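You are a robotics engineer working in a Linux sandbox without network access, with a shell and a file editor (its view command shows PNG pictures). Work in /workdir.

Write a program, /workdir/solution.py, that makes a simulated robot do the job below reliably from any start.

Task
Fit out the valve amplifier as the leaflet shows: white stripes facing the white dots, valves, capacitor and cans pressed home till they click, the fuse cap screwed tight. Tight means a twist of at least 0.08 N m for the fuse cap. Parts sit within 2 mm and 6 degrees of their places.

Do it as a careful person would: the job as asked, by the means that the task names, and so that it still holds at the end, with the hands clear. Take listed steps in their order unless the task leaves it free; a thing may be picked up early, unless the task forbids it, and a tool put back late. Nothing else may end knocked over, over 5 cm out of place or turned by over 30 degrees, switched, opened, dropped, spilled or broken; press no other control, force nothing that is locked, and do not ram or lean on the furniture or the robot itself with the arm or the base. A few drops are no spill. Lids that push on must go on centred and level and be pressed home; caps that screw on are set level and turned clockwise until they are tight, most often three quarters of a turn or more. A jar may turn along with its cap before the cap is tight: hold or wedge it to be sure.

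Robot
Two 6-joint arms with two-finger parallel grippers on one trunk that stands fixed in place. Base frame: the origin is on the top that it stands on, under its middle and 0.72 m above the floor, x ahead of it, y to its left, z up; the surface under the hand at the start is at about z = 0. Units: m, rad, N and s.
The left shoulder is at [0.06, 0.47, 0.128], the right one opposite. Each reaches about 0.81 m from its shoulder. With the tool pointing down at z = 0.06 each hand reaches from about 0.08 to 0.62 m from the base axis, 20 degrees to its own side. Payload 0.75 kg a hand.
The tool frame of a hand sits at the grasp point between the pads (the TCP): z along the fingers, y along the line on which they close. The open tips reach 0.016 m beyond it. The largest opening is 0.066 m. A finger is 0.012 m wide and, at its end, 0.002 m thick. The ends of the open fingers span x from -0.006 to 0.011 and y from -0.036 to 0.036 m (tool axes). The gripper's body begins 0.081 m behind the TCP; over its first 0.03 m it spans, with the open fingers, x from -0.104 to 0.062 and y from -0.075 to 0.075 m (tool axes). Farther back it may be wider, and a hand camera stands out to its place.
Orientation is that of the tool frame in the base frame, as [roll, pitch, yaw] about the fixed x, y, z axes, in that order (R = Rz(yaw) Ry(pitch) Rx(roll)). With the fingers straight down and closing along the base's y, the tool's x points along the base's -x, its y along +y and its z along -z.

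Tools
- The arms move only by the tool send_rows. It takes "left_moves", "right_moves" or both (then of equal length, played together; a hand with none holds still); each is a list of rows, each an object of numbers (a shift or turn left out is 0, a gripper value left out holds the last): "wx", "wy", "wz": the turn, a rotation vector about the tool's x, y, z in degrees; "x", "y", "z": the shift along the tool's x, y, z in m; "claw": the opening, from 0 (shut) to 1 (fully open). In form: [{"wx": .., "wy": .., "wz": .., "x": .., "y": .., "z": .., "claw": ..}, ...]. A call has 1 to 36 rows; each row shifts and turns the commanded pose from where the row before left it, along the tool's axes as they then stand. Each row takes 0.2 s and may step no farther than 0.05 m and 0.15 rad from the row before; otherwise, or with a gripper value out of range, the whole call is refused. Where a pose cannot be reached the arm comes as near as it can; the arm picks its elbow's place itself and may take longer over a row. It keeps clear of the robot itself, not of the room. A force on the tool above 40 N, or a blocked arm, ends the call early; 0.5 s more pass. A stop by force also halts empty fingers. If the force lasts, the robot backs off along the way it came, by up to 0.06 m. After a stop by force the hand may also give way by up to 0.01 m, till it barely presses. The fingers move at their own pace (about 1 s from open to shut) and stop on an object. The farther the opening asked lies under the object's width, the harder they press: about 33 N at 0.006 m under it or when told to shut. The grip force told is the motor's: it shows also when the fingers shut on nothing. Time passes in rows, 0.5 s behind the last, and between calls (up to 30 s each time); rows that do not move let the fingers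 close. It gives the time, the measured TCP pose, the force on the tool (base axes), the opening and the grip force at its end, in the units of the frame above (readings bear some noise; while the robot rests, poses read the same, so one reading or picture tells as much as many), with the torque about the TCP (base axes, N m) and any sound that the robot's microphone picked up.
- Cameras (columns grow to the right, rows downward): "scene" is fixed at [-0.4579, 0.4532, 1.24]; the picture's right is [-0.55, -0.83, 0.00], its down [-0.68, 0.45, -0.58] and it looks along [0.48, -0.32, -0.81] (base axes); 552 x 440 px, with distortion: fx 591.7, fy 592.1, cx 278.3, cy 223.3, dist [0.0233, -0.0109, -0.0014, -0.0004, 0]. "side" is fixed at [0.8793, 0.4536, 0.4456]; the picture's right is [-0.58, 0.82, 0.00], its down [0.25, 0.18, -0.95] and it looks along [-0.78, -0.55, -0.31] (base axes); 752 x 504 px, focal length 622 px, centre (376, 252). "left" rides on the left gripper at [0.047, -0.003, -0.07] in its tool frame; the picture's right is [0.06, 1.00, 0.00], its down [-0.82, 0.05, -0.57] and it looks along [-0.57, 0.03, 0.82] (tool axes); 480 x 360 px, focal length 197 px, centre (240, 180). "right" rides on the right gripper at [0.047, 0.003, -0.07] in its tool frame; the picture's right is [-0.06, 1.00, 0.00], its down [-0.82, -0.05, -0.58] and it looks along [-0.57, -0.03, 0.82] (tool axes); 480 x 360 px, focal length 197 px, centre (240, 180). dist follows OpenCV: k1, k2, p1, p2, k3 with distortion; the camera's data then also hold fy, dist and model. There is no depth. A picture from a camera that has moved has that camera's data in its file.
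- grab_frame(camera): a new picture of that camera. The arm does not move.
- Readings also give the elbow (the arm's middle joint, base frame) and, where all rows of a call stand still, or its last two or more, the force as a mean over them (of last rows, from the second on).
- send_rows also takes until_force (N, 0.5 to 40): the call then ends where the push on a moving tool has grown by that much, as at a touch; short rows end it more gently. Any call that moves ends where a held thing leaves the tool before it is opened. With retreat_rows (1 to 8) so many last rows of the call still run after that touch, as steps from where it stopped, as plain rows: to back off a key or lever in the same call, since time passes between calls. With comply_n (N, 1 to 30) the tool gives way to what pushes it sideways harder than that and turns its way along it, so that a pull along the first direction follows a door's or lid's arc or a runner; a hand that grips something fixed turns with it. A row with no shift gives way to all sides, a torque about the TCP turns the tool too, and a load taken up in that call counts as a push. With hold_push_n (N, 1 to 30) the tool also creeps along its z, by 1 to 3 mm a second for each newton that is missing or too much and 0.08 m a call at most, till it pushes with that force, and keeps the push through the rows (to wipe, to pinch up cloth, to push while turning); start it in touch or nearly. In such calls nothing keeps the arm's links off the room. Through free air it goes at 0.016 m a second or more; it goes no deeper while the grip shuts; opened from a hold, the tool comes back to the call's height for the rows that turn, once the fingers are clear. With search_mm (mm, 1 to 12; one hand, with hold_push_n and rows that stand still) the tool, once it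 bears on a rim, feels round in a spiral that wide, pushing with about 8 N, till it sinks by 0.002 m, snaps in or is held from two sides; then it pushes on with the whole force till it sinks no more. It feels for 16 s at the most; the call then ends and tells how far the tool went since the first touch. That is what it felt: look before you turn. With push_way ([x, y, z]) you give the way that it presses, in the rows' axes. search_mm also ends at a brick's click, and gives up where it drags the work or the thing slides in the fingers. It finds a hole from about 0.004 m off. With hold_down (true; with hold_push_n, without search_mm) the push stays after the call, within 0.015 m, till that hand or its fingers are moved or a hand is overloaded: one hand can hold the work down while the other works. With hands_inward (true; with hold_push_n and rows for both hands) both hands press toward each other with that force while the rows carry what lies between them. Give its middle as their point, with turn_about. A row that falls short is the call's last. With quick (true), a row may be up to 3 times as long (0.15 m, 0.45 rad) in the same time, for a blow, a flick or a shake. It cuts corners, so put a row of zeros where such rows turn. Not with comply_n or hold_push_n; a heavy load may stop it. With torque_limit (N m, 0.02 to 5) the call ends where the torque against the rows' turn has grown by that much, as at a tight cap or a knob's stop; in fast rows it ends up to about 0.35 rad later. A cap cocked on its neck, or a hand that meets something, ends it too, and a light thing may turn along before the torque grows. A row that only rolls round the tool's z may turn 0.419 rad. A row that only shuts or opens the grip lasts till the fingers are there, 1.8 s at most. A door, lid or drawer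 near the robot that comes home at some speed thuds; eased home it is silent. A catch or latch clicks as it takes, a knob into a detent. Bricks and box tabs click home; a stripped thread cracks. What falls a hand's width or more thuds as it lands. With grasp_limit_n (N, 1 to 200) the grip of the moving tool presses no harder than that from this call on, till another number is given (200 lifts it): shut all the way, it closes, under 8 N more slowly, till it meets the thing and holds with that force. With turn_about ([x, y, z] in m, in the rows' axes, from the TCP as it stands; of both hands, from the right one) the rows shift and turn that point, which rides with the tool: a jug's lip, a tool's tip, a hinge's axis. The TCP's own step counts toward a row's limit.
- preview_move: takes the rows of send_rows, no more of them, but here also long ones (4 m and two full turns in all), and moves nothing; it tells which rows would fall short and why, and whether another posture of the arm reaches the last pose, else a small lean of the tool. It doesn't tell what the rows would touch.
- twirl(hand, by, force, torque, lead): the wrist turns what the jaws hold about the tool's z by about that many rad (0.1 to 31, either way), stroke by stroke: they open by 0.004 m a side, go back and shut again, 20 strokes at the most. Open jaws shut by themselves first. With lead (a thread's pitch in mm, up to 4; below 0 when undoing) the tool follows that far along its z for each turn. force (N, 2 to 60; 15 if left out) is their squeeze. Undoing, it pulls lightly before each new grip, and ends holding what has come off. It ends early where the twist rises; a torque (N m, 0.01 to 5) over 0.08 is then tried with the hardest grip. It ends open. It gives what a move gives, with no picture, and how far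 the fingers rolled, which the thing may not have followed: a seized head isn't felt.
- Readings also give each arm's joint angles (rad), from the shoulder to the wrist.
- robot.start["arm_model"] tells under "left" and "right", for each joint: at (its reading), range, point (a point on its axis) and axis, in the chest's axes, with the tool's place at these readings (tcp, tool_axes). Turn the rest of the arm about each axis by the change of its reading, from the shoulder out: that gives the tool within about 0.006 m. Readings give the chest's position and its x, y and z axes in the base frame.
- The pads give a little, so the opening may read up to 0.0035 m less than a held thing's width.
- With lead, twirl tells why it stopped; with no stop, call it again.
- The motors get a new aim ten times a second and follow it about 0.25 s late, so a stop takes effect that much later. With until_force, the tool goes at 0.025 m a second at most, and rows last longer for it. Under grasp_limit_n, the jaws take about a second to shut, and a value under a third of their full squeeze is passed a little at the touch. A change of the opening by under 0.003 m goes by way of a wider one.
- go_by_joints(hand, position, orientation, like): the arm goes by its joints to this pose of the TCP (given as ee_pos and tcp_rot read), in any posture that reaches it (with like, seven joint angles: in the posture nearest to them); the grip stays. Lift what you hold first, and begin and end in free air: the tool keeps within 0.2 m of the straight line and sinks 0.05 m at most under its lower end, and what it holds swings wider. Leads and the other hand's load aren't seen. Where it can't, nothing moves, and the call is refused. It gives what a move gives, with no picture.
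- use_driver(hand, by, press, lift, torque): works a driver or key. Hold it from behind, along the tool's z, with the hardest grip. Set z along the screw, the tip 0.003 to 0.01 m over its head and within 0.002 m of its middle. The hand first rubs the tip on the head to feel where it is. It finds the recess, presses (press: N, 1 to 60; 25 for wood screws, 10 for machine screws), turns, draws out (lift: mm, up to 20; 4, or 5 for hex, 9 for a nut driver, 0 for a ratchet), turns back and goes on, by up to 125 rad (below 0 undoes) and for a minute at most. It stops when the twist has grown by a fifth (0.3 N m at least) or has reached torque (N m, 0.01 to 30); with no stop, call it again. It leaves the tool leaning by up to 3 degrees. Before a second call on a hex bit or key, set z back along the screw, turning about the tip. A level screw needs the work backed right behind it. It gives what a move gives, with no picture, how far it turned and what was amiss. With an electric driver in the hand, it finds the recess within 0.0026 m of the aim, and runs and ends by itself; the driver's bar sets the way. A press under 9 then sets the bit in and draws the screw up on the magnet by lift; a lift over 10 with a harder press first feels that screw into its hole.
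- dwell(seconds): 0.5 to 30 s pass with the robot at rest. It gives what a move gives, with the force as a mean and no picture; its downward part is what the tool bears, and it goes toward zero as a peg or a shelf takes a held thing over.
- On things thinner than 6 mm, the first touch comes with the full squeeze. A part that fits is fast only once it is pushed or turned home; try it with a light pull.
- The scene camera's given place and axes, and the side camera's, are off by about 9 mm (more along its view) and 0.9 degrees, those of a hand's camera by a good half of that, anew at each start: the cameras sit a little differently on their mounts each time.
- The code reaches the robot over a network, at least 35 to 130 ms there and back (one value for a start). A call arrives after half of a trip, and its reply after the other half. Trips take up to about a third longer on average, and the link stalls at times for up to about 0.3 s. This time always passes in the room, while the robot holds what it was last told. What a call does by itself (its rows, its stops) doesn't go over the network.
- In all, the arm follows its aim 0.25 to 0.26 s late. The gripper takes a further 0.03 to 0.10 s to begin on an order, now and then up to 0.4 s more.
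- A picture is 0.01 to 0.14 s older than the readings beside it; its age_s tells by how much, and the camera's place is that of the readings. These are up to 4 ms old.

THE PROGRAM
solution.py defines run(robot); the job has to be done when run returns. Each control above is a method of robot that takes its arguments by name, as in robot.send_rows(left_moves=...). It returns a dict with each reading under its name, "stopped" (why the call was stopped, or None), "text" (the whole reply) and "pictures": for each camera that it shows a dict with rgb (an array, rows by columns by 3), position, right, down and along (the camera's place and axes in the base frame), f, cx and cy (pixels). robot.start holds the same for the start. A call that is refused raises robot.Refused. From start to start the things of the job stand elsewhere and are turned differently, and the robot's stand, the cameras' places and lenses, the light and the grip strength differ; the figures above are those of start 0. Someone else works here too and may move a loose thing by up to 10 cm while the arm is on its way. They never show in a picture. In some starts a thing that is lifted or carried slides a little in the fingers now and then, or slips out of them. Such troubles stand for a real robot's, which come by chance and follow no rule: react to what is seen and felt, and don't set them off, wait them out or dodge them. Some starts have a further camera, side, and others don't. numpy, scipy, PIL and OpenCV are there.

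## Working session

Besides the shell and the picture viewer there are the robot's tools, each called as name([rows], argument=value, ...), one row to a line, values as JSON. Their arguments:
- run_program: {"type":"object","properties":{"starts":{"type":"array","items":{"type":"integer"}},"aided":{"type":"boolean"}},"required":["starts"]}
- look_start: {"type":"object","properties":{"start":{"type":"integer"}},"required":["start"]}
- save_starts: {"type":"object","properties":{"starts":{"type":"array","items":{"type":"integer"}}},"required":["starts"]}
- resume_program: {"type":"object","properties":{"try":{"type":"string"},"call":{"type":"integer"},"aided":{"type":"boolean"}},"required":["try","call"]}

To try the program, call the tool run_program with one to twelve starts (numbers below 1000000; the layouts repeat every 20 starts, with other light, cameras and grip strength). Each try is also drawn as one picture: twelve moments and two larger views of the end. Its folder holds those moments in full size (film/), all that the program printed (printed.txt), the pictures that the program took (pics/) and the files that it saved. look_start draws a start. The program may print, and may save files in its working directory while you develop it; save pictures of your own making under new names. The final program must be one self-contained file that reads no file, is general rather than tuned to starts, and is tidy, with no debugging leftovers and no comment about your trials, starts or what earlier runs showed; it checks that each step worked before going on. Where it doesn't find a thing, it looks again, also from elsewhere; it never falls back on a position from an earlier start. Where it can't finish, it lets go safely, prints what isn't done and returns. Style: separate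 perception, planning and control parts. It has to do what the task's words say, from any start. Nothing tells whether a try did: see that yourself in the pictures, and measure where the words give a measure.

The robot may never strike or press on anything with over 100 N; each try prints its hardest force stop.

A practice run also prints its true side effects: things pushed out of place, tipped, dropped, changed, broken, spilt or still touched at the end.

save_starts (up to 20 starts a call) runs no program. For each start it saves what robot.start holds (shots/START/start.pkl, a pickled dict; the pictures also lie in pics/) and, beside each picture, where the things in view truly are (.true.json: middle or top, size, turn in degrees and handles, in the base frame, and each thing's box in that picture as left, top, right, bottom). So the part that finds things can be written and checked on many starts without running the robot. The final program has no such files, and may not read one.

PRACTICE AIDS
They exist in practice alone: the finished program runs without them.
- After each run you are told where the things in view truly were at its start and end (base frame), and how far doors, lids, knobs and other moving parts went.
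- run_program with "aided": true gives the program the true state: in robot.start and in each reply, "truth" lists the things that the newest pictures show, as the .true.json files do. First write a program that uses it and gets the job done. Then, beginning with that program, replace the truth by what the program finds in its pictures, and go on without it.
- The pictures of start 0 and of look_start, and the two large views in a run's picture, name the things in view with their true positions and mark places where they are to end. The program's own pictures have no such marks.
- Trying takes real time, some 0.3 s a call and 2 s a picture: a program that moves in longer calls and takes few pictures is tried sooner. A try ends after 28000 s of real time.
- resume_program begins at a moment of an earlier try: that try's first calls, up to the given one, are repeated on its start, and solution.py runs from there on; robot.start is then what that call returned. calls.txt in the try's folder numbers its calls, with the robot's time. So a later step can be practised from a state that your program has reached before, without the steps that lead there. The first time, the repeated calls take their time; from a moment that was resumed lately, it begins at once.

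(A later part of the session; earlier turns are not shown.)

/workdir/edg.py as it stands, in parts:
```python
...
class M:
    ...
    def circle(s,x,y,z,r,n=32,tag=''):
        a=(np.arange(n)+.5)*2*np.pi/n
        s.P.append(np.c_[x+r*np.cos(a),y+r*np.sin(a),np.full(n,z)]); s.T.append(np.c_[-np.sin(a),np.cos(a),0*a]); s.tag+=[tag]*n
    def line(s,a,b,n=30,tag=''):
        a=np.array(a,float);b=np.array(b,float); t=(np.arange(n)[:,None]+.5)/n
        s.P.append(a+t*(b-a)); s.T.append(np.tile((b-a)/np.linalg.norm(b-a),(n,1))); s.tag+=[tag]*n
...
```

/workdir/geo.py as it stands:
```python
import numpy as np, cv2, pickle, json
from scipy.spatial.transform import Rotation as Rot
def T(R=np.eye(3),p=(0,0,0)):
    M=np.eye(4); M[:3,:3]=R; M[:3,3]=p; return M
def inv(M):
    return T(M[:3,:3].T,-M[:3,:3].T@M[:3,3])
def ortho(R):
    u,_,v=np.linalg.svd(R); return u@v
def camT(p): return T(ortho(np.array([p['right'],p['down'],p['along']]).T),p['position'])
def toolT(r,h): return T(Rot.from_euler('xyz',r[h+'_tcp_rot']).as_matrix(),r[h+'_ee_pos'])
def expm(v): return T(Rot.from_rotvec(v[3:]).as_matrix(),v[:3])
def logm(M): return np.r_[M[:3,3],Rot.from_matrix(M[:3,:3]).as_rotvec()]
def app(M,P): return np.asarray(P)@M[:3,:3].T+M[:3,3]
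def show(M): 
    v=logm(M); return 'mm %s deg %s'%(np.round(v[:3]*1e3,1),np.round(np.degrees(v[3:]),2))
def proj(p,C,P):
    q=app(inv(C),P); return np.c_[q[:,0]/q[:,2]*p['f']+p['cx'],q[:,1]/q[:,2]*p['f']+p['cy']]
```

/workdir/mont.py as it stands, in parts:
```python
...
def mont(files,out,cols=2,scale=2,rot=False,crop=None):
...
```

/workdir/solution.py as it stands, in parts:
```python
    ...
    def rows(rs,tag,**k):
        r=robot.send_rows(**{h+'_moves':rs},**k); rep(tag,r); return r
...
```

View /workdir/v/a.png

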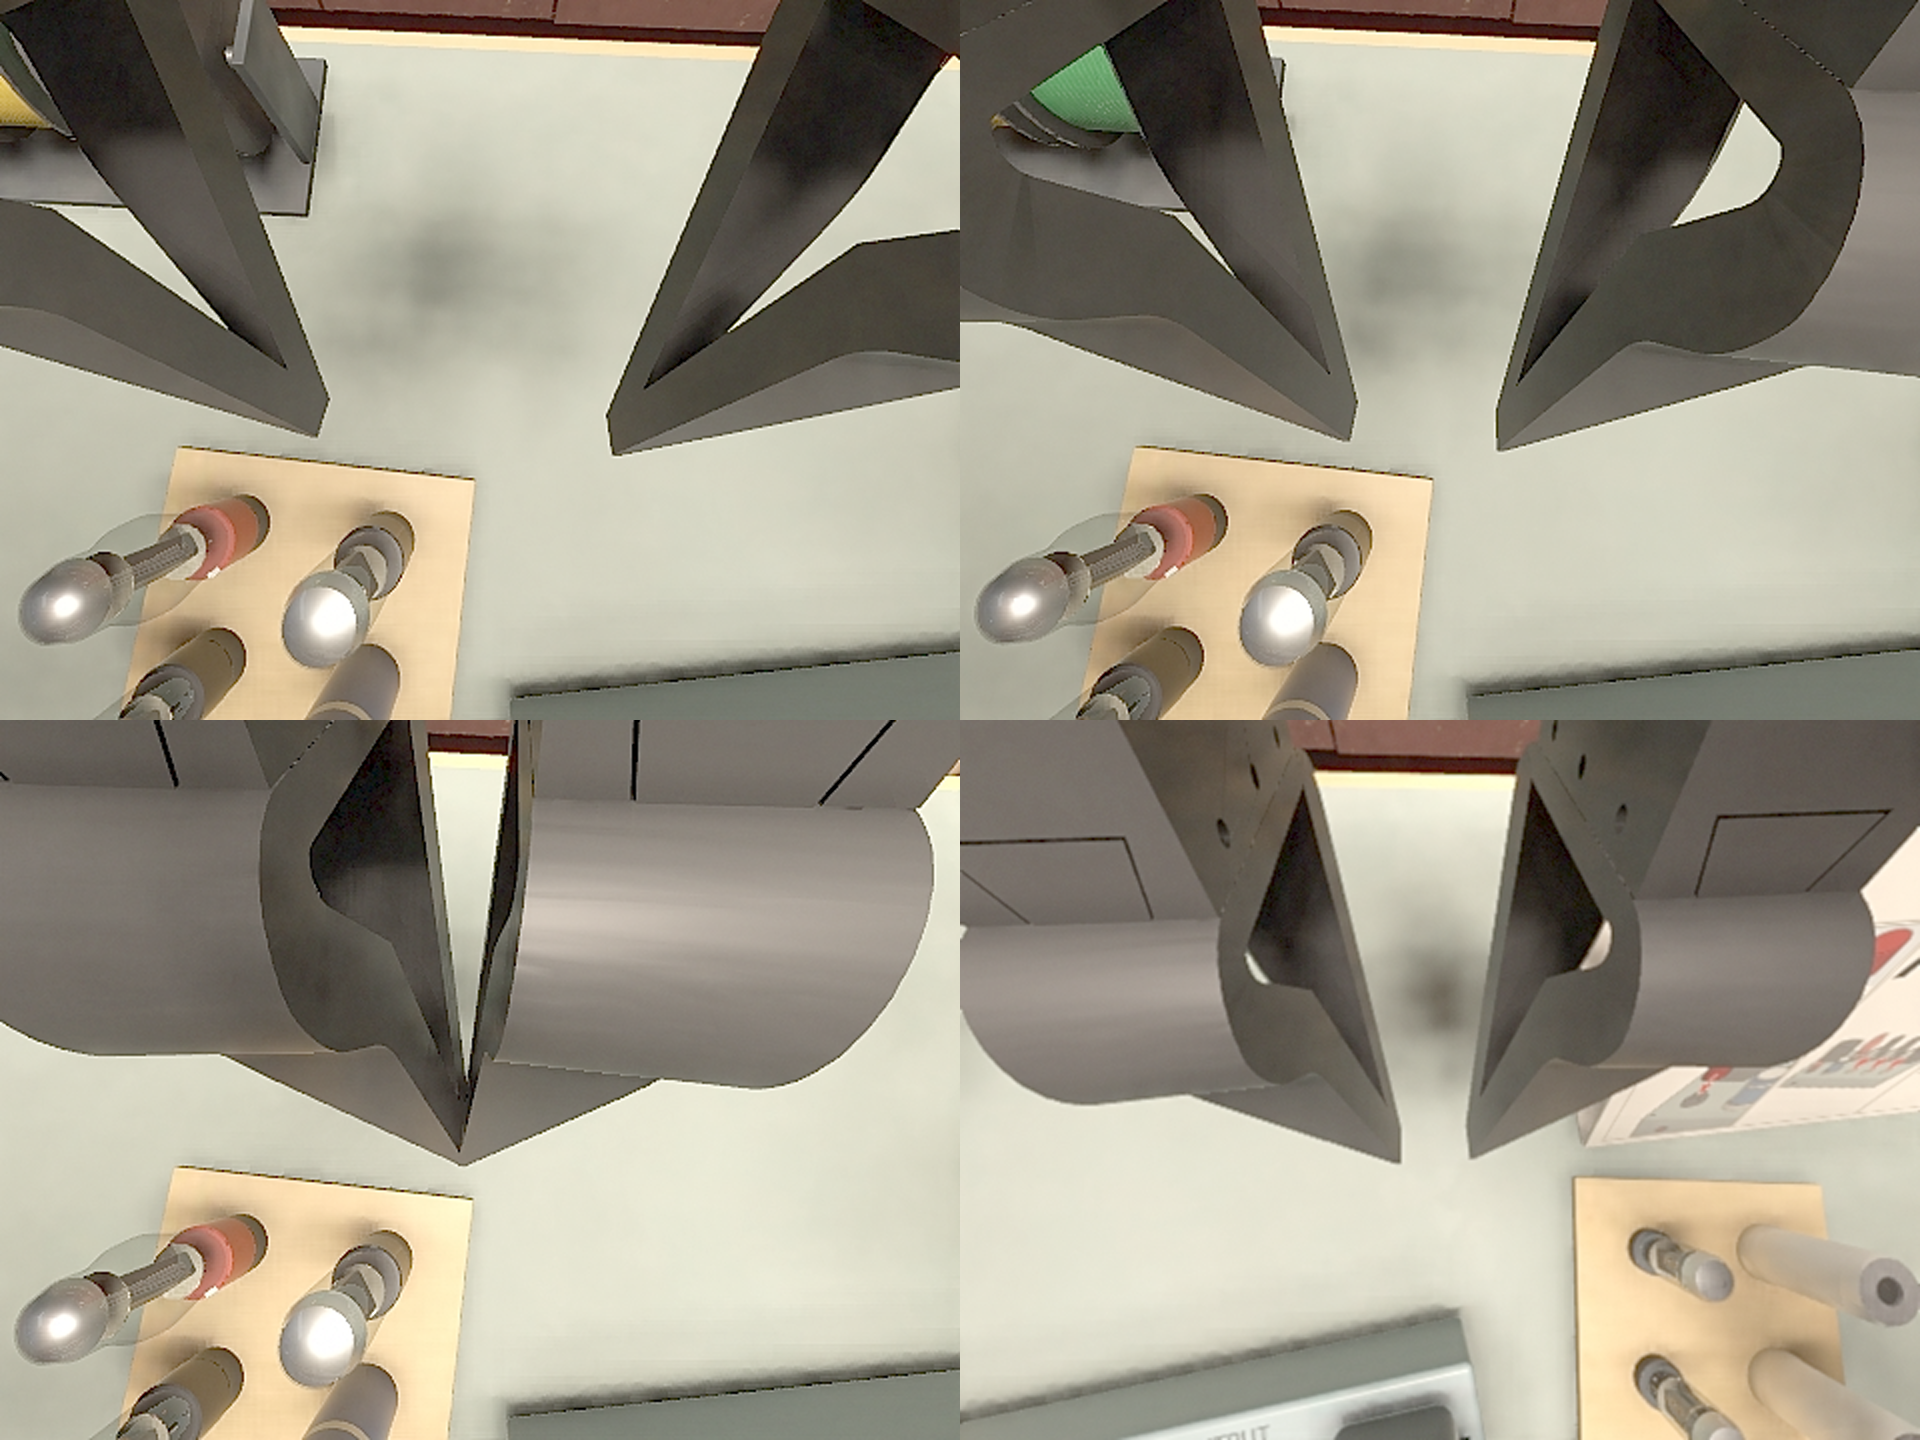

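```bash
cd /workdir; cat > kin.py <<'E'
from geo import *
J6=[0,1,3,4,5,6]
class Chain:
    def __init__(s,start,h):
        m=start['arm_model'][h]; o=np.array(start['chest position'])
        s.q0=np.array(m['at'])[J6]; s.pt=np.array(m['point'])[J6]+o; s.ax=np.array(m['axis'])[J6]; s.ax/=np.linalg.norm(s.ax,axis=1)[:,None]
        s.M=T(ortho(np.array(m['tool_axes']).T),np.array(m['tcp'])+o)
    def fk(s,q,jac=False):
        G=np.eye(4); ax=[];pt=[]
        for a,p,d in zip(s.ax,s.pt,q-s.q0):
            ax.append(G[:3,:3]@a); pt.append(app(G,p)); R=cv2.Rodrigues(a*d)[0]; G=G@T(R,p-R@p)
        X=G@s.M
        if not jac: return X
        ax=np.array(ax); return X,np.vstack([np.cross(ax,X[:3,3]-np.array(pt)).T,ax.T])
    def ik(s,X,q):
        q=np.array(q,float)
        for _ in range(20):
            Y,J=s.fk(q,True); e=np.r_[X[:3,3]-Y[:3,3],Rot.from_matrix(X[:3,:3]@Y[:3,:3].T).as_rotvec()]
            d=np.linalg.solve(J.T@J+1e-8*np.eye(6),J.T@e); q+=d*min(1,0.5/(abs(d).max()+1e-12))
            if abs(e).max()<1e-7: break
        return q
E
python3 - <<'E'
from kin import *
s=pickle.load(open('shots/0/start.pkl','rb'))
L=pickle.load(open('runs/003_start0/log.pkl','rb'))
for h,r,g in L[::2]:
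    c=Chain(s,h); q=np.array(r[h+'_joint angles'])[J6]
    print(h,show(inv(toolT(r,h))@c.fk(q)),np.round((c.ik(toolT(r,h),q)-q)*1e3,1),'|',show(inv(toolT(r,h))@camT(g['pictures'][h])))
E
```

```text
right mm [-0.3 -0.   0.3] deg [0.06 0.06 0.02] [ 1.1 -1.5  0.6 -0.2 -0.5  0.7] | mm [ 45.6   3.  -70.5] deg [-26.8  -28.41  90.2 ]
left mm [-0.2  0.4  0.1] deg [ 0.01 -0.02 -0.07] [ 0.7  0.9 -1.7  0.4  0.9 -0.2] | mm [ 47.   -2.9 -69.8] deg [-28.02 -26.32  83.58]
left mm [-0.4  0.1  0.4] deg [-0.01 -0.02  0.08] [ 0.8 -0.6 -0.7  0.5  1.2  2. ] | mm [ 47.5  -2.7 -69.4] deg [-27.96 -26.38  83.65]
left mm [0.3 0.4 0.1] deg [-0.04  0.05  0.01] [-0.1  1.  -2.2 -0.8  0.3  0.1] | mm [ 47.6  -2.6 -69.6] deg [-28.02 -26.35  83.65]
left mm [-0.1 -0.3 -0.2] deg [ 0.1  -0.04  0.03] [-0.2  0.2  0.4  0.1  1.4  0.3] | mm [ 47.4  -2.8 -69.7] deg [-28.04 -26.35  83.6 ]
left mm [-0.2 -0.   0.1] deg [ 0.   -0.05  0.01] [-0.  -0.3 -0.1  0.9  0.7 -0.4] | mm [ 47.4  -2.7 -69.4] deg [-28.06 -26.39  83.64]
left mm [-0.2  0.4  0.3] deg [-0.03 -0.02 -0.01] [ 0.8  0.6 -1.4  0.5  0.3 -0.1] | mm [ 47.4  -2.8 -69.4] deg [-28.14 -26.35  83.65]
left mm [-0.3  0.6 -0. ] deg [-0.    0.01  0.02] [ 2.5  1.  -0.6 -0.  -0.5  3. ] | mm [ 47.2  -2.9 -69.5] deg [-28.01 -26.37  83.7 ]
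left mm [-0.2  0.3 -0.1] deg [ 0.08 -0.01  0.01] [ 1.6  1.  -0.7 -0.8  0.9  2. ] | mm [ 47.2  -2.6 -69.6] deg [-27.97 -26.43  83.64]
right mm [-0.2  0.4  0.4] deg [-0.   -0.04 -0.05] [-1.  -0.9 -0.4  0.2  2.   0.3] | mm [ 46.    3.1 -70.8] deg [-26.9  -28.42  90.17]
right mm [ 0.1  0.5 -0. ] deg [-0.01  0.03 -0.  ] [-0.5 -1.5  1.4 -0.6  0.1 -0.1] | mm [ 45.8   3.1 -70.5] deg [-26.88 -28.43  90.24]
right mm [0.4 0.1 0.4] deg [ 0.04  0.04 -0.11] [-1.2 -0.3 -1.2 -0.3  0.5  0.8] | mm [ 46.    2.9 -70.4] deg [-26.85 -28.4   90.18]
right mm [0.1 0.7 0.5] deg [-0.   -0.01 -0.  ] [-0.6 -2.5  1.8  0.2  0.7 -0.6] | mm [ 45.8   3.1 -70.4] deg [-26.81 -28.47  90.21]
```

```bash
cd /workdir; cat > exp_tail.py <<'E'
LOG=[]
def pose(p,yaw=0,pitch=0,roll=0):
    return T((Rot.from_euler('z',yaw,degrees=True)*Rot.from_euler('y',-pitch,degrees=True)*Rot.from_euler('x',roll,degrees=True)*Rot.from_euler('xyz',[np.pi,0,np.pi])).as_matrix(),p)
def run(robot):
    rng=np.random.default_rng(0)
    ch=[t for t in robot.start['truth'] if 'chassis' in t['name']][0]['centre']
    robot.go_by_joints(hand='right',position=[0.25,-0.3,0.25],orientation=[np.pi,0,np.pi])
    for h,sg in (('left',1),('right',-1)):
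        c=Chain(robot.start,h)
        def step(X,pic,tag):
            nonlocal cmd,r
            d=logm(inv(cmd)@X); n=int(np.ceil(max(np.linalg.norm(d[:3])/0.03,np.linalg.norm(d[3:])/0.12,1e-3))); rows=[]; A=cmd
            for i in range(1,n+1):
                B=cmd@expm(d*i/n); e=logm(inv(A)@B); A=B
                rows.append(dict(zip(('x','y','z','wx','wy','wz'),np.r_[e[:3],np.degrees(e[3:])].tolist())))
            r=robot.send_rows(**{h+'_moves':rows+[{}]*3}); cmd=X
            LOG.append(dict(h=h,r=r,cmd=X,g=robot.grab_frame(camera=h)['pictures'][h] if pic else None,tag=tag))
            if r['stopped']: print(r['stopped'])
        cmd=pose([ch[0],ch[1]+sg*0.1,0.2])
        r=robot.go_by_joints(hand=h,position=cmd[:3,3].tolist(),orientation=Rot.from_matrix(cmd[:3,:3]).as_euler('xyz').tolist())
        for k in range(8):
            if k<5: X=pose([ch[0]+rng.uniform(-0.04,0.04),ch[1]+sg*rng.uniform(-0.05,0.13),rng.uniform(0.17,0.2)],rng.uniform(-30,30),rng.uniform(-20,0),rng.uniform(-8,8))
            else: X=pose([0.25+rng.uniform(-0.06,0.03),sg*rng.uniform(0.24,0.32),rng.uniform(0.16,0.19)],rng.uniform(-30,30),rng.uniform(-20,0),rng.uniform(-8,8))
            step(X,True,'far')
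            q0=c.ik(X,np.array(r[h+'_joint angles'])[J6])
            for j in range(10):
                step(c.fk(q0+rng.normal(0,1,6)*np.array([8,10,10,12,12,12])*1e-3),j%5==4,'near')
        step(pose([0.25,sg*0.3,0.25]),False,'far')
    pickle.dump((robot.start,LOG),open('log.pkl','wb'))
E
cat geo.py <(tail -n +2 kin.py) exp_tail.py > solution.py
```

```text
(no output)
```

run_program(starts=[1,6,12], aided=true)

```text
start 1: the program ran to its end; ended at 282 s after 229 calls; force stops 0; side effects: none; picture: runs/005_start1/film.png
truly, at the start (base frame, m): amplifier chassis middle [0.193, 0.006, 0.058], turned -81.0 degrees; ceramic fuse middle [0.186, 0.253, 0.025], turned -93.0 degrees; rectifier valve middle [0.325, 0.326, 0.059], turned -53.0 degrees; output valve middle [0.321, 0.246, 0.056], turned -148.0 degrees; output valve middle [0.258, 0.33, 0.056], turned -68.0 degrees; smoothing capacitor middle [0.254, 0.25, 0.038], turned -93.0 degrees; fuse cap middle [0.19, 0.333, 0.022], turned -93.0 degrees; preamp valve middle [0.196, -0.24, 0.037], turned -93.0 degrees; preamp valve middle [0.262, -0.244, 0.037], turned -93.0 degrees; preamp valve middle [0.328, -0.247, 0.037], turned -93.0 degrees; screening can middle [0.192, -0.308, 0.041], turned -93.0 degrees; screening can middle [0.258, -0.312, 0.041], turned -93.0 degrees; screening can middle [0.324, -0.315, 0.041], turned -93.0 degrees; large valve board middle [0.256, 0.29, 0.012], turned -93.0 degrees; small valve board middle [0.26, -0.278, 0.009], turned -93.0 degrees; amplifier leaflet middle [0.499, -0.418, 0.133], turned -85.0 degrees
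truly, at the end (base frame, m): amplifier chassis middle [0.193, 0.006, 0.058], turned -81.0 degrees; ceramic fuse middle [0.186, 0.253, 0.025], turned -93.0 degrees; rectifier valve middle [0.325, 0.326, 0.059], turned -53.0 degrees; output valve middle [0.321, 0.246, 0.056], turned -148.0 degrees; output valve middle [0.258, 0.33, 0.056], turned -68.0 degrees; smoothing capacitor middle [0.254, 0.25, 0.038], turned -93.0 degrees; fuse cap middle [0.19, 0.333, 0.022], turned -93.0 degrees; preamp valve middle [0.196, -0.24, 0.037], turned -93.0 degrees; preamp valve middle [0.262, -0.244, 0.037], turned -93.0 degrees; preamp valve middle [0.328, -0.247, 0.037], turned -93.0 degrees; screening can middle [0.192, -0.308, 0.041], turned -93.0 degrees; screening can middle [0.258, -0.312, 0.041], turned -93.0 degrees; screening can middle [0.324, -0.315, 0.041], turned -93.0 degrees; small valve board middle [0.26, -0.278, 0.009], turned -93.0 degrees; large valve board middle [0.256, 0.29, 0.012], turned -93.0 degrees; amplifier leaflet middle [0.499, -0.418, 0.133], turned -85.0 degrees

start 6: the program ran to its end; ended at 274 s after 229 calls; force stops 0; side effects: none; picture: runs/005_start6/film.png
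truly, at the start (base frame, m): amplifier chassis middle [0.256, 0.002, 0.058], turned -81.0 degrees; ceramic fuse middle [0.181, 0.242, 0.025], turned -87.0 degrees; rectifier valve middle [0.312, 0.329, 0.059], turned -47.0 degrees; output valve middle [0.317, 0.249, 0.056], turned -142.0 degrees; output valve middle [0.244, 0.325, 0.056], turned -62.0 degrees; smoothing capacitor middle [0.249, 0.246, 0.038], turned -87.0 degrees; fuse cap middle [0.176, 0.322, 0.022], turned -87.0 degrees; preamp valve middle [0.194, -0.236, 0.037], turned -90.0 degrees; preamp valve middle [0.26, -0.236, 0.037], turned -90.0 degrees; preamp valve middle [0.326, -0.236, 0.037], turned -90.0 degrees; screening can middle [0.194, -0.304, 0.041], turned -90.0 degrees; screening can middle [0.26, -0.304, 0.041], turned -90.0 degrees; screening can middle [0.326, -0.304, 0.041], turned -90.0 degrees; small valve board middle [0.26, -0.27, 0.009], turned -90.0 degrees; large valve board middle [0.247, 0.285, 0.012], turned -87.0 degrees; amplifier leaflet middle [0.487, -0.461, 0.133], turned -88.0 degrees
truly, at the end (base frame, m): amplifier chassis middle [0.256, 0.002, 0.058], turned -81.0 degrees; ceramic fuse middle [0.181, 0.242, 0.025], turned -87.0 degrees; rectifier valve middle [0.312, 0.329, 0.059], turned -47.0 degrees; output valve middle [0.317, 0.249, 0.056], turned -142.0 degrees; output valve middle [0.244, 0.325, 0.056], turned -62.0 degrees; smoothing capacitor middle [0.249, 0.246, 0.038], turned -87.0 degrees; fuse cap middle [0.176, 0.322, 0.022], turned -87.0 degrees; preamp valve middle [0.194, -0.236, 0.037], turned -90.0 degrees; preamp valve middle [0.26, -0.236, 0.037], turned -90.0 degrees; preamp valve middle [0.326, -0.236, 0.037], turned -90.0 degrees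; screening can middle [0.194, -0.304, 0.041], turned -90.0 degrees; screening can middle [0.26, -0.304, 0.041], turned -90.0 degrees; screening can middle [0.326, -0.304, 0.041], turned -90.0 degrees; large valve board middle [0.247, 0.285, 0.012], turned -87.0 degrees; small valve board middle [0.26, -0.27, 0.009], turned -90.0 degrees; amplifier leaflet middle [0.487, -0.461, 0.133], turned -88.0 degrees

start 12: the program ran to its end; ended at 271 s after 229 calls; force stops 0; side effects: none; picture: runs/005_start12/film.png
truly, at the start (base frame, m): amplifier chassis middle [0.228, 0.01, 0.058], turned -89.0 degrees; ceramic fuse middle [0.197, 0.243, 0.025], turned -93.0 degrees; rectifier valve middle [0.337, 0.315, 0.059], turned -53.0 degrees; output valve middle [0.333, 0.235, 0.056], turned -148.0 degrees; output valve middle [0.27, 0.319, 0.056], turned -68.0 degrees; smoothing capacitor middle [0.265, 0.239, 0.038], turned -93.0 degrees; fuse cap middle [0.202, 0.323, 0.022], turned -93.0 degrees; preamp valve middle [0.201, -0.246, 0.037], turned -96.0 degrees; preamp valve middle [0.266, -0.253, 0.037], turned -96.0 degrees; preamp valve middle [0.332, -0.26, 0.037], turned -96.0 degrees; screening can middle [0.194, -0.314, 0.041], turned -96.0 degrees; screening can middle [0.259, -0.321, 0.041], turned -96.0 degrees; screening can middle [0.325, -0.328, 0.041], turned -96.0 degrees; small valve board middle [0.263, -0.287, 0.009], turned -96.0 degrees; large valve board middle [0.267, 0.279, 0.012], turned -93.0 degrees; amplifier leaflet middle [0.532, -0.437, 0.133], turned -88.0 degrees
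truly, at the end (base frame, m): amplifier chassis middle [0.228, 0.01, 0.058], turned -89.0 degrees; ceramic fuse middle [0.197, 0.243, 0.025], turned -93.0 degrees; rectifier valve middle [0.337, 0.315, 0.059], turned -53.0 degrees; output valve middle [0.333, 0.235, 0.056], turned -148.0 degrees; output valve middle [0.27, 0.319, 0.056], turned -68.0 degrees; smoothing capacitor middle [0.265, 0.239, 0.038], turned -93.0 degrees; fuse cap middle [0.202, 0.323, 0.022], turned -93.0 degrees; preamp valve middle [0.201, -0.246, 0.037], turned -96.0 degrees; preamp valve middle [0.266, -0.253, 0.037], turned -96.0 degrees; preamp valve middle [0.332, -0.26, 0.037], turned -96.0 degrees; screening can middle [0.194, -0.314, 0.041], turned -96.0 degrees; screening can middle [0.259, -0.321, 0.041], turned -96.0 degrees; screening can middle [0.325, -0.328, 0.041], turned -96.0 degrees; small valve board middle [0.263, -0.287, 0.009], turned -96.0 degrees; large valve board middle [0.267, 0.279, 0.012], turned -93.0 degrees; amplifier leaflet middle [0.532, -0.437, 0.133], turned -88.0 degrees
```

```bash
ls /workdir/runs
```

```text
002_start0
003_start0
004_start1
005_start1
005_start12
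005_start6
```

```bash
cd /workdir; cat > a1.py <<'E'
from kin import *
np.set_printoptions(linewidth=200,suppress=True,precision=2)
import matplotlib
E
python3 -c "import matplotlib" 2>&1; cat > plot.py <<'E'
import numpy as np, cv2
def panel(series,title='',size=(420,300),lines=False):
    W,H=size; im=np.full((H,W,3),255,np.uint8)
    xs=np.concatenate([np.asarray(s[0],float) for s in series]); ys=np.concatenate([np.asarray(s[1],float) for s in series])
    x0,x1,y0,y1=xs.min(),xs.max(),ys.min(),ys.max(); x1+=1e-9;y1+=1e-9
    f=lambda x,y:(int(40+(x-x0)/(x1-x0)*(W-50)),int(H-20-(y-y0)/(y1-y0)*(H-40)))
    if x0<0<x1: cv2.line(im,f(0,y0),f(0,y1),(200,200,200))
    if y0<0<y1: cv2.line(im,f(x0,0),f(x1,0),(200,200,200))
    cols=[(200,0,0),(0,0,220),(0,150,0),(0,140,255),(160,0,160),(100,100,0),(0,0,0)]
    for k,s in enumerate(series):
        P=[f(x,y) for x,y in zip(s[0],s[1])]
        for q in P: cv2.circle(im,q,2,cols[k%7],-1)
        if lines: cv2.polylines(im,[np.array(P)],False,cols[k%7])
    for t,p in ((title,(45,12)),('%.3g'%y1,(0,24)),('%.3g'%y0,(0,H-22)),('%.3g'%x0,(35,H-4)),('%.3g'%x1,(W-45,H-4))): cv2.putText(im,t,p,0,0.4,(0,0,0))
    return im
def grid(ps,out,c=3):
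    import mont; mont.mont(ps,out,c,1)
E
cat > a1.py <<'E'
from kin import *
from plot import *
np.set_printoptions(linewidth=200,suppress=True,precision=2)
D=[]
for n in (1,6,12):
    s,L=pickle.load(open(f'runs/005_start{n}/log.pkl','rb'))
    for h in ('left','right'):
        c=Chain(s,h); E=[];W=[];Q=[];QC=[];near=[]
        for l in L:
            if l['h']!=h: continue
            r=l['r']; q=np.array(r[h+'_joint angles'])[J6]; q=c.ik(toolT(r,h),q); qc=c.ik(l['cmd'],q); _,J=c.fk(q,True)
            E.append(qc-q); W.append(J.T@np.r_[r[h+'_wrist_force'],r[h+'_torque']]); Q.append(q); QC.append(qc); near.append(l['tag']=='near')
        E,W,Q,QC,near=map(np.array,(E,W,Q,QC,near)); D.append((E,W,Q,QC,near))
        print(n,h,'K',np.array([np.polyfit(E[:,j],W[:,j],1)[0] for j in range(6)]),'e0',np.array([np.polyfit(W[:,j],E[:,j],1)[1]*1e3 for j in range(6)]))
ps=[panel([(d[0][:,j]*1e3,d[1][:,j]) for d in D],f'j{j} tau vs err') for j in range(6)]
ps+=[panel([(((d[3][1:,j]-d[2][:-1,j])*1e3)[d[4][1:]],(d[0][1:,j]*1e3)[d[4][1:]]) for d in D],f'j{j} err after vs cmd-q before') for j in range(6)]
grid(ps,'v/a.png',3)
E
python3 a1.py
```

```text
Traceback (most recent call last):
  File "<string>", line 1, in <module>
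    import matplotlib
ModuleNotFoundError: No module named 'matplotlib'
1 left K [  -3.47  -14.72 -172.16   -9.67  -44.78   -0.87] e0 [  0.05 -14.63  -6.94   0.32   0.6    0.37]
1 right K [-23.72 -20.35 -66.77 -13.2  -35.77  -1.78] e0 [ -0.09 -11.02  -8.92   1.88   0.71   0.24]
6 left K [-29.5   -7.16 -97.36  -6.55 -77.07  -1.63] e0 [  0.73 -18.62  -5.37   0.5   -0.07   1.65]
6 right K [-0.23 -4.86  3.92  0.03 -6.53 -0.03] e0 [ 39.05  -8.4  -14.85  20.8  -19.37  76.33]
12 left K [  -6.89  -13.42 -127.76  -13.05  -58.     -1.37] e0 [  0.07 -14.36  -6.25  -0.52  -0.18   0.55]
12 right K [-4.19 -9.08 -1.44 -2.71  2.61  0.25] e0 [  6.5   -8.96 -14.34   4.32  -1.05  14.93]
```

View /workdir/v/a.png

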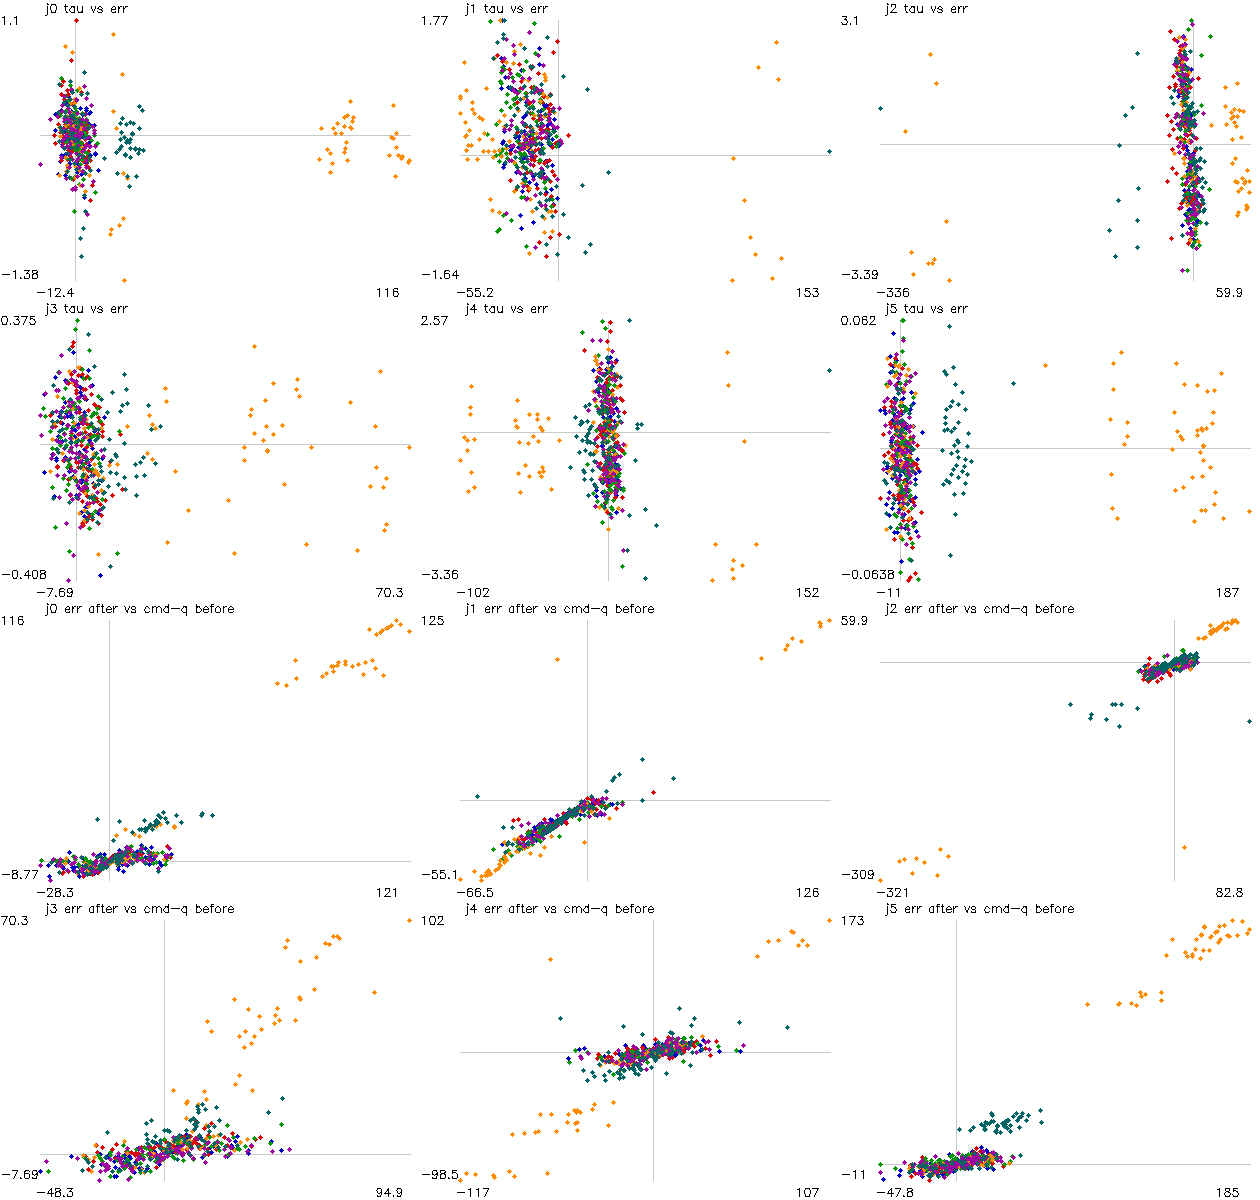

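```bash
cd /workdir; cat >> a1.py <<'E'
D=D[:3]+D[4:5]
ps=[panel([(d[0][:,j]*1e3,d[1][:,j]) for d in D],f'j{j} tau vs err') for j in range(6)]
ps+=[panel([(((d[3][1:,j]-d[2][:-1,j])*1e3)[d[4][1:]],(d[0][1:,j]*1e3)[d[4][1:]]) for d in D],f'j{j} err after vs cmd-q before') for j in range(6)]
ps+=[panel([(((d[3][1:,j]-d[3][:-1,j])*1e3)[d[4][1:]],((d[2][1:,j]-d[2][:-1,j])*1e3)[d[4][1:]]) for d in D],f'j{j} dq vs dcmd') for j in range(6)]
grid(ps,'v/a.png',3)
s,L=pickle.load(open(f'runs/005_start6/log.pkl','rb'))
for l in L[89:]:
    if l['tag']=='far': print(l['cmd'][:3,3],l['r']['right_ee_pos'],l['r']['right_joint angles'],[x for x in l['r']['text'].split('\n') if not x.startswith(('left','right','chest','clock'))])
E
python3 a1.py | tail -9
```

```text
[ 0.26 -0.05  0.19] [0.2543, -0.0575, 0.1849] [1.019, 0.335, 0.0, 1.279, 0.255, 1.534, 1.384] []
[ 0.25 -0.02  0.17] [0.2486, -0.0175, 0.1656] [1.131, 0.557, 0.0, 0.974, 0.113, 1.707, 1.215] []
[ 0.26 -0.09  0.18] [0.2637, -0.0913, 0.1662] [1.033, 0.298, 0.0, 1.381, 0.094, 1.532, 1.29] []
[ 0.29 -0.1   0.17] [0.2922, -0.0952, 0.1676] [0.976, 0.49, 0.0, 1.098, 0.091, 1.824, 0.614] []
[0.3  0.05 0.18] [0.2949, 0.0293, 0.1728] [1.052, 0.942, 0.0, 0.248, 0.239, 1.974, 1.255] []
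[ 0.25 -0.3   0.18] [0.2808, -0.3178, 0.1831] [0.595, -0.168, 0.0, 1.92, 0.01, 1.569, 0.162] []
[ 0.24 -0.29  0.16] [0.2629, -0.3137, 0.1676] [0.581, -0.119, 0.0, 1.944, 0.096, 1.616, 0.215] []
[ 0.21 -0.25  0.19] [0.2301, -0.2733, 0.1888] [0.623, -0.253, 0.0, 2.011, 0.307, 1.515, 0.899] []
[ 0.25 -0.3   0.25] [0.2756, -0.3205, 0.2478] [0.62, -0.286, 0.0, 1.808, -0.016, 1.669, 0.543] []
```

View /workdir/v/a.png

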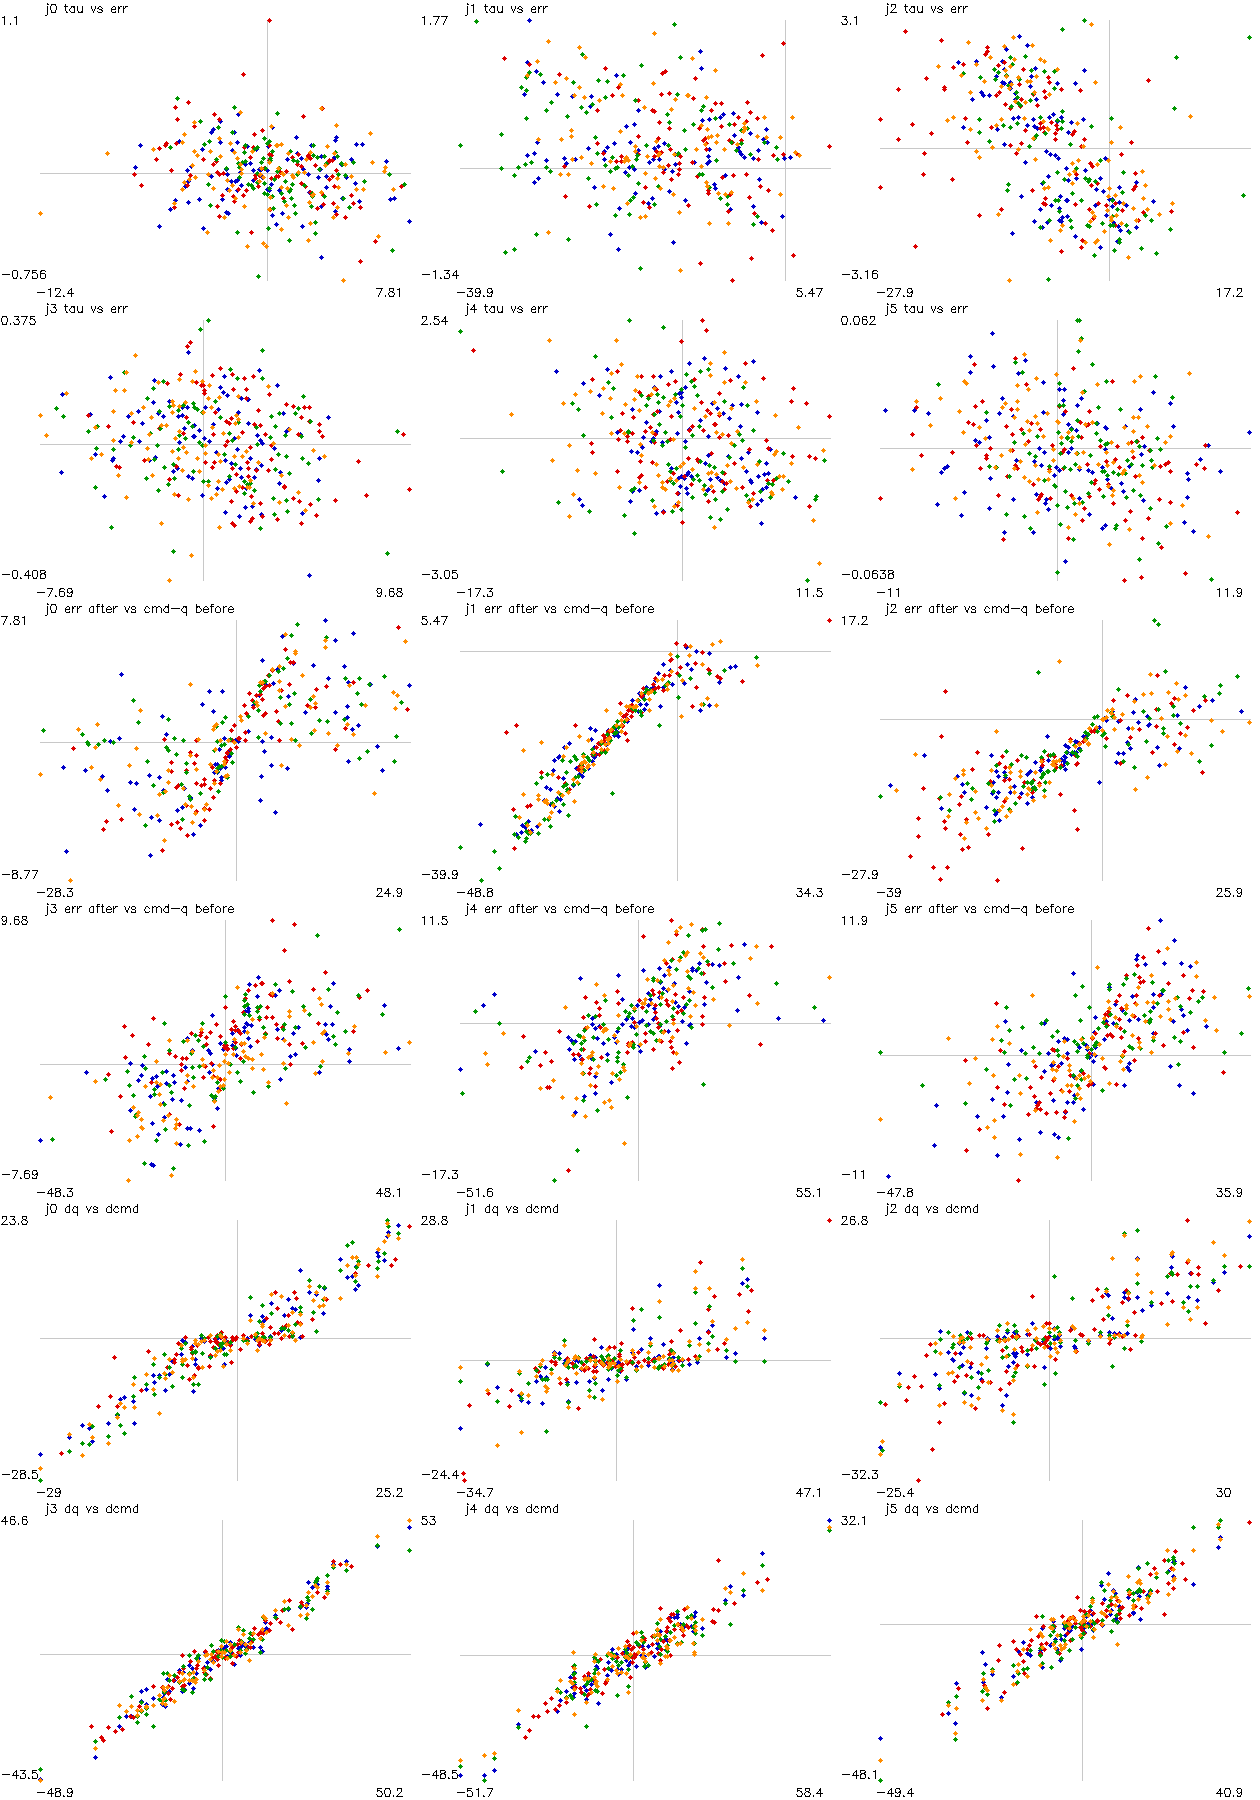

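```bash
cd /workdir; python3 - <<'E'
s=open('exp_tail.py').read()
a=s.index("        for k in range(8):"); b=s.index("        step(pose([0.25,sg*0.3,0.25])")
s=s[:a]+'''        q0=c.ik(cmd,np.array(r[h+'_joint angles'])[J6])
        amp=np.array([12,30,20,12,12,12])*1e-3
        if h=='left':
            for k in range(60):
                step(c.fk(q0+amp*2/np.pi*np.arcsin(np.sin(k*2*np.pi/40))),False,'near')
            for k in range(8): step(cmd,False,'near')
        else:
            for k in range(12):
                step(c.fk(q0+amp*1.5*rng.choice([-1,1],6)),False,'near')
                step(c.fk(q0),False,'near')
                step(cmd,False,'near')
                step(cmd,False,'near')
'''+s[b:]
open('exp2.py','w').write(s)
E
cat geo.py <(tail -n +2 kin.py) exp2.py > solution.py
```

```text
(no output)
```

run_program(starts=[1], aided=true)

```text
start 1: the program ran to its end; ended at 177 s after 121 calls; force stops 0; side effects: none; picture: runs/006_start1/film.png
truly, at the start (base frame, m): amplifier chassis middle [0.193, 0.006, 0.058], turned -81.0 degrees; ceramic fuse middle [0.186, 0.253, 0.025], turned -93.0 degrees; rectifier valve middle [0.325, 0.326, 0.059], turned -53.0 degrees; output valve middle [0.321, 0.246, 0.056], turned -148.0 degrees; output valve middle [0.258, 0.33, 0.056], turned -68.0 degrees; smoothing capacitor middle [0.254, 0.25, 0.038], turned -93.0 degrees; fuse cap middle [0.19, 0.333, 0.022], turned -93.0 degrees; preamp valve middle [0.196, -0.24, 0.037], turned -93.0 degrees; preamp valve middle [0.262, -0.244, 0.037], turned -93.0 degrees; preamp valve middle [0.328, -0.247, 0.037], turned -93.0 degrees; screening can middle [0.192, -0.308, 0.041], turned -93.0 degrees; screening can middle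 [0.258, -0.312, 0.041], turned -93.0 degrees; screening can middle [0.324, -0.315, 0.041], turned -93.0 degrees; large valve board middle [0.256, 0.29, 0.012], turned -93.0 degrees; small valve board middle [0.26, -0.278, 0.009], turned -93.0 degrees; amplifier leaflet middle [0.499, -0.418, 0.133], turned -85.0 degrees
truly, at the end (base frame, m): amplifier chassis middle [0.193, 0.006, 0.058], turned -81.0 degrees; ceramic fuse middle [0.186, 0.253, 0.025], turned -93.0 degrees; rectifier valve middle [0.325, 0.326, 0.059], turned -53.0 degrees; output valve middle [0.321, 0.246, 0.056], turned -148.0 degrees; output valve middle [0.258, 0.33, 0.056], turned -68.0 degrees; smoothing capacitor middle [0.254, 0.25, 0.038], turned -93.0 degrees; fuse cap middle [0.19, 0.333, 0.022], turned -93.0 degrees; preamp valve middle [0.196, -0.24, 0.037], turned -93.0 degrees; preamp valve middle [0.262, -0.244, 0.037], turned -93.0 degrees; preamp valve middle [0.328, -0.247, 0.037], turned -93.0 degrees; screening can middle [0.192, -0.308, 0.041], turned -93.0 degrees; screening can middle [0.258, -0.312, 0.041], turned -93.0 degrees; screening can middle [0.324, -0.315, 0.041], turned -93.0 degrees; small valve board middle [0.26, -0.278, 0.009], turned -93.0 degrees; large valve board middle [0.256, 0.29, 0.012], turned -93.0 degrees; amplifier leaflet middle [0.499, -0.418, 0.133], turned -85.0 degrees
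```

```bash
cd /workdir; cat > a2.py <<'E'
from kin import *
from plot import *
import sys
s,L=pickle.load(open(sys.argv[1]+'/log.pkl','rb')); ps=[]
for h in ('left','right'):
    c=Chain(s,h); Q=[];QC=[];QR=[]
    for l in L:
        if l['h']!=h or l['tag']!='near': continue
        r=l['r']; q=np.array(r[h+'_joint angles'])[J6]; QR.append(q); q=c.ik(toolT(r,h),q); Q.append(q); QC.append(c.ik(l['cmd'],q))
    Q,QC,QR=map(np.array,(Q,QC,QR)); t=np.arange(len(Q)); m=QC.mean(0)
    ps+=[panel([(t,(A[:,j]-m[j])*1e3) for A in (QC,Q,QR)],f'{h} j{j} cmd,q(tcp),q(read)',(560,280),True) for j in range(6)]
grid(ps,'v/a.png',3)
E
python3 a2.py runs/006_start1
```

```text
(no output)
```

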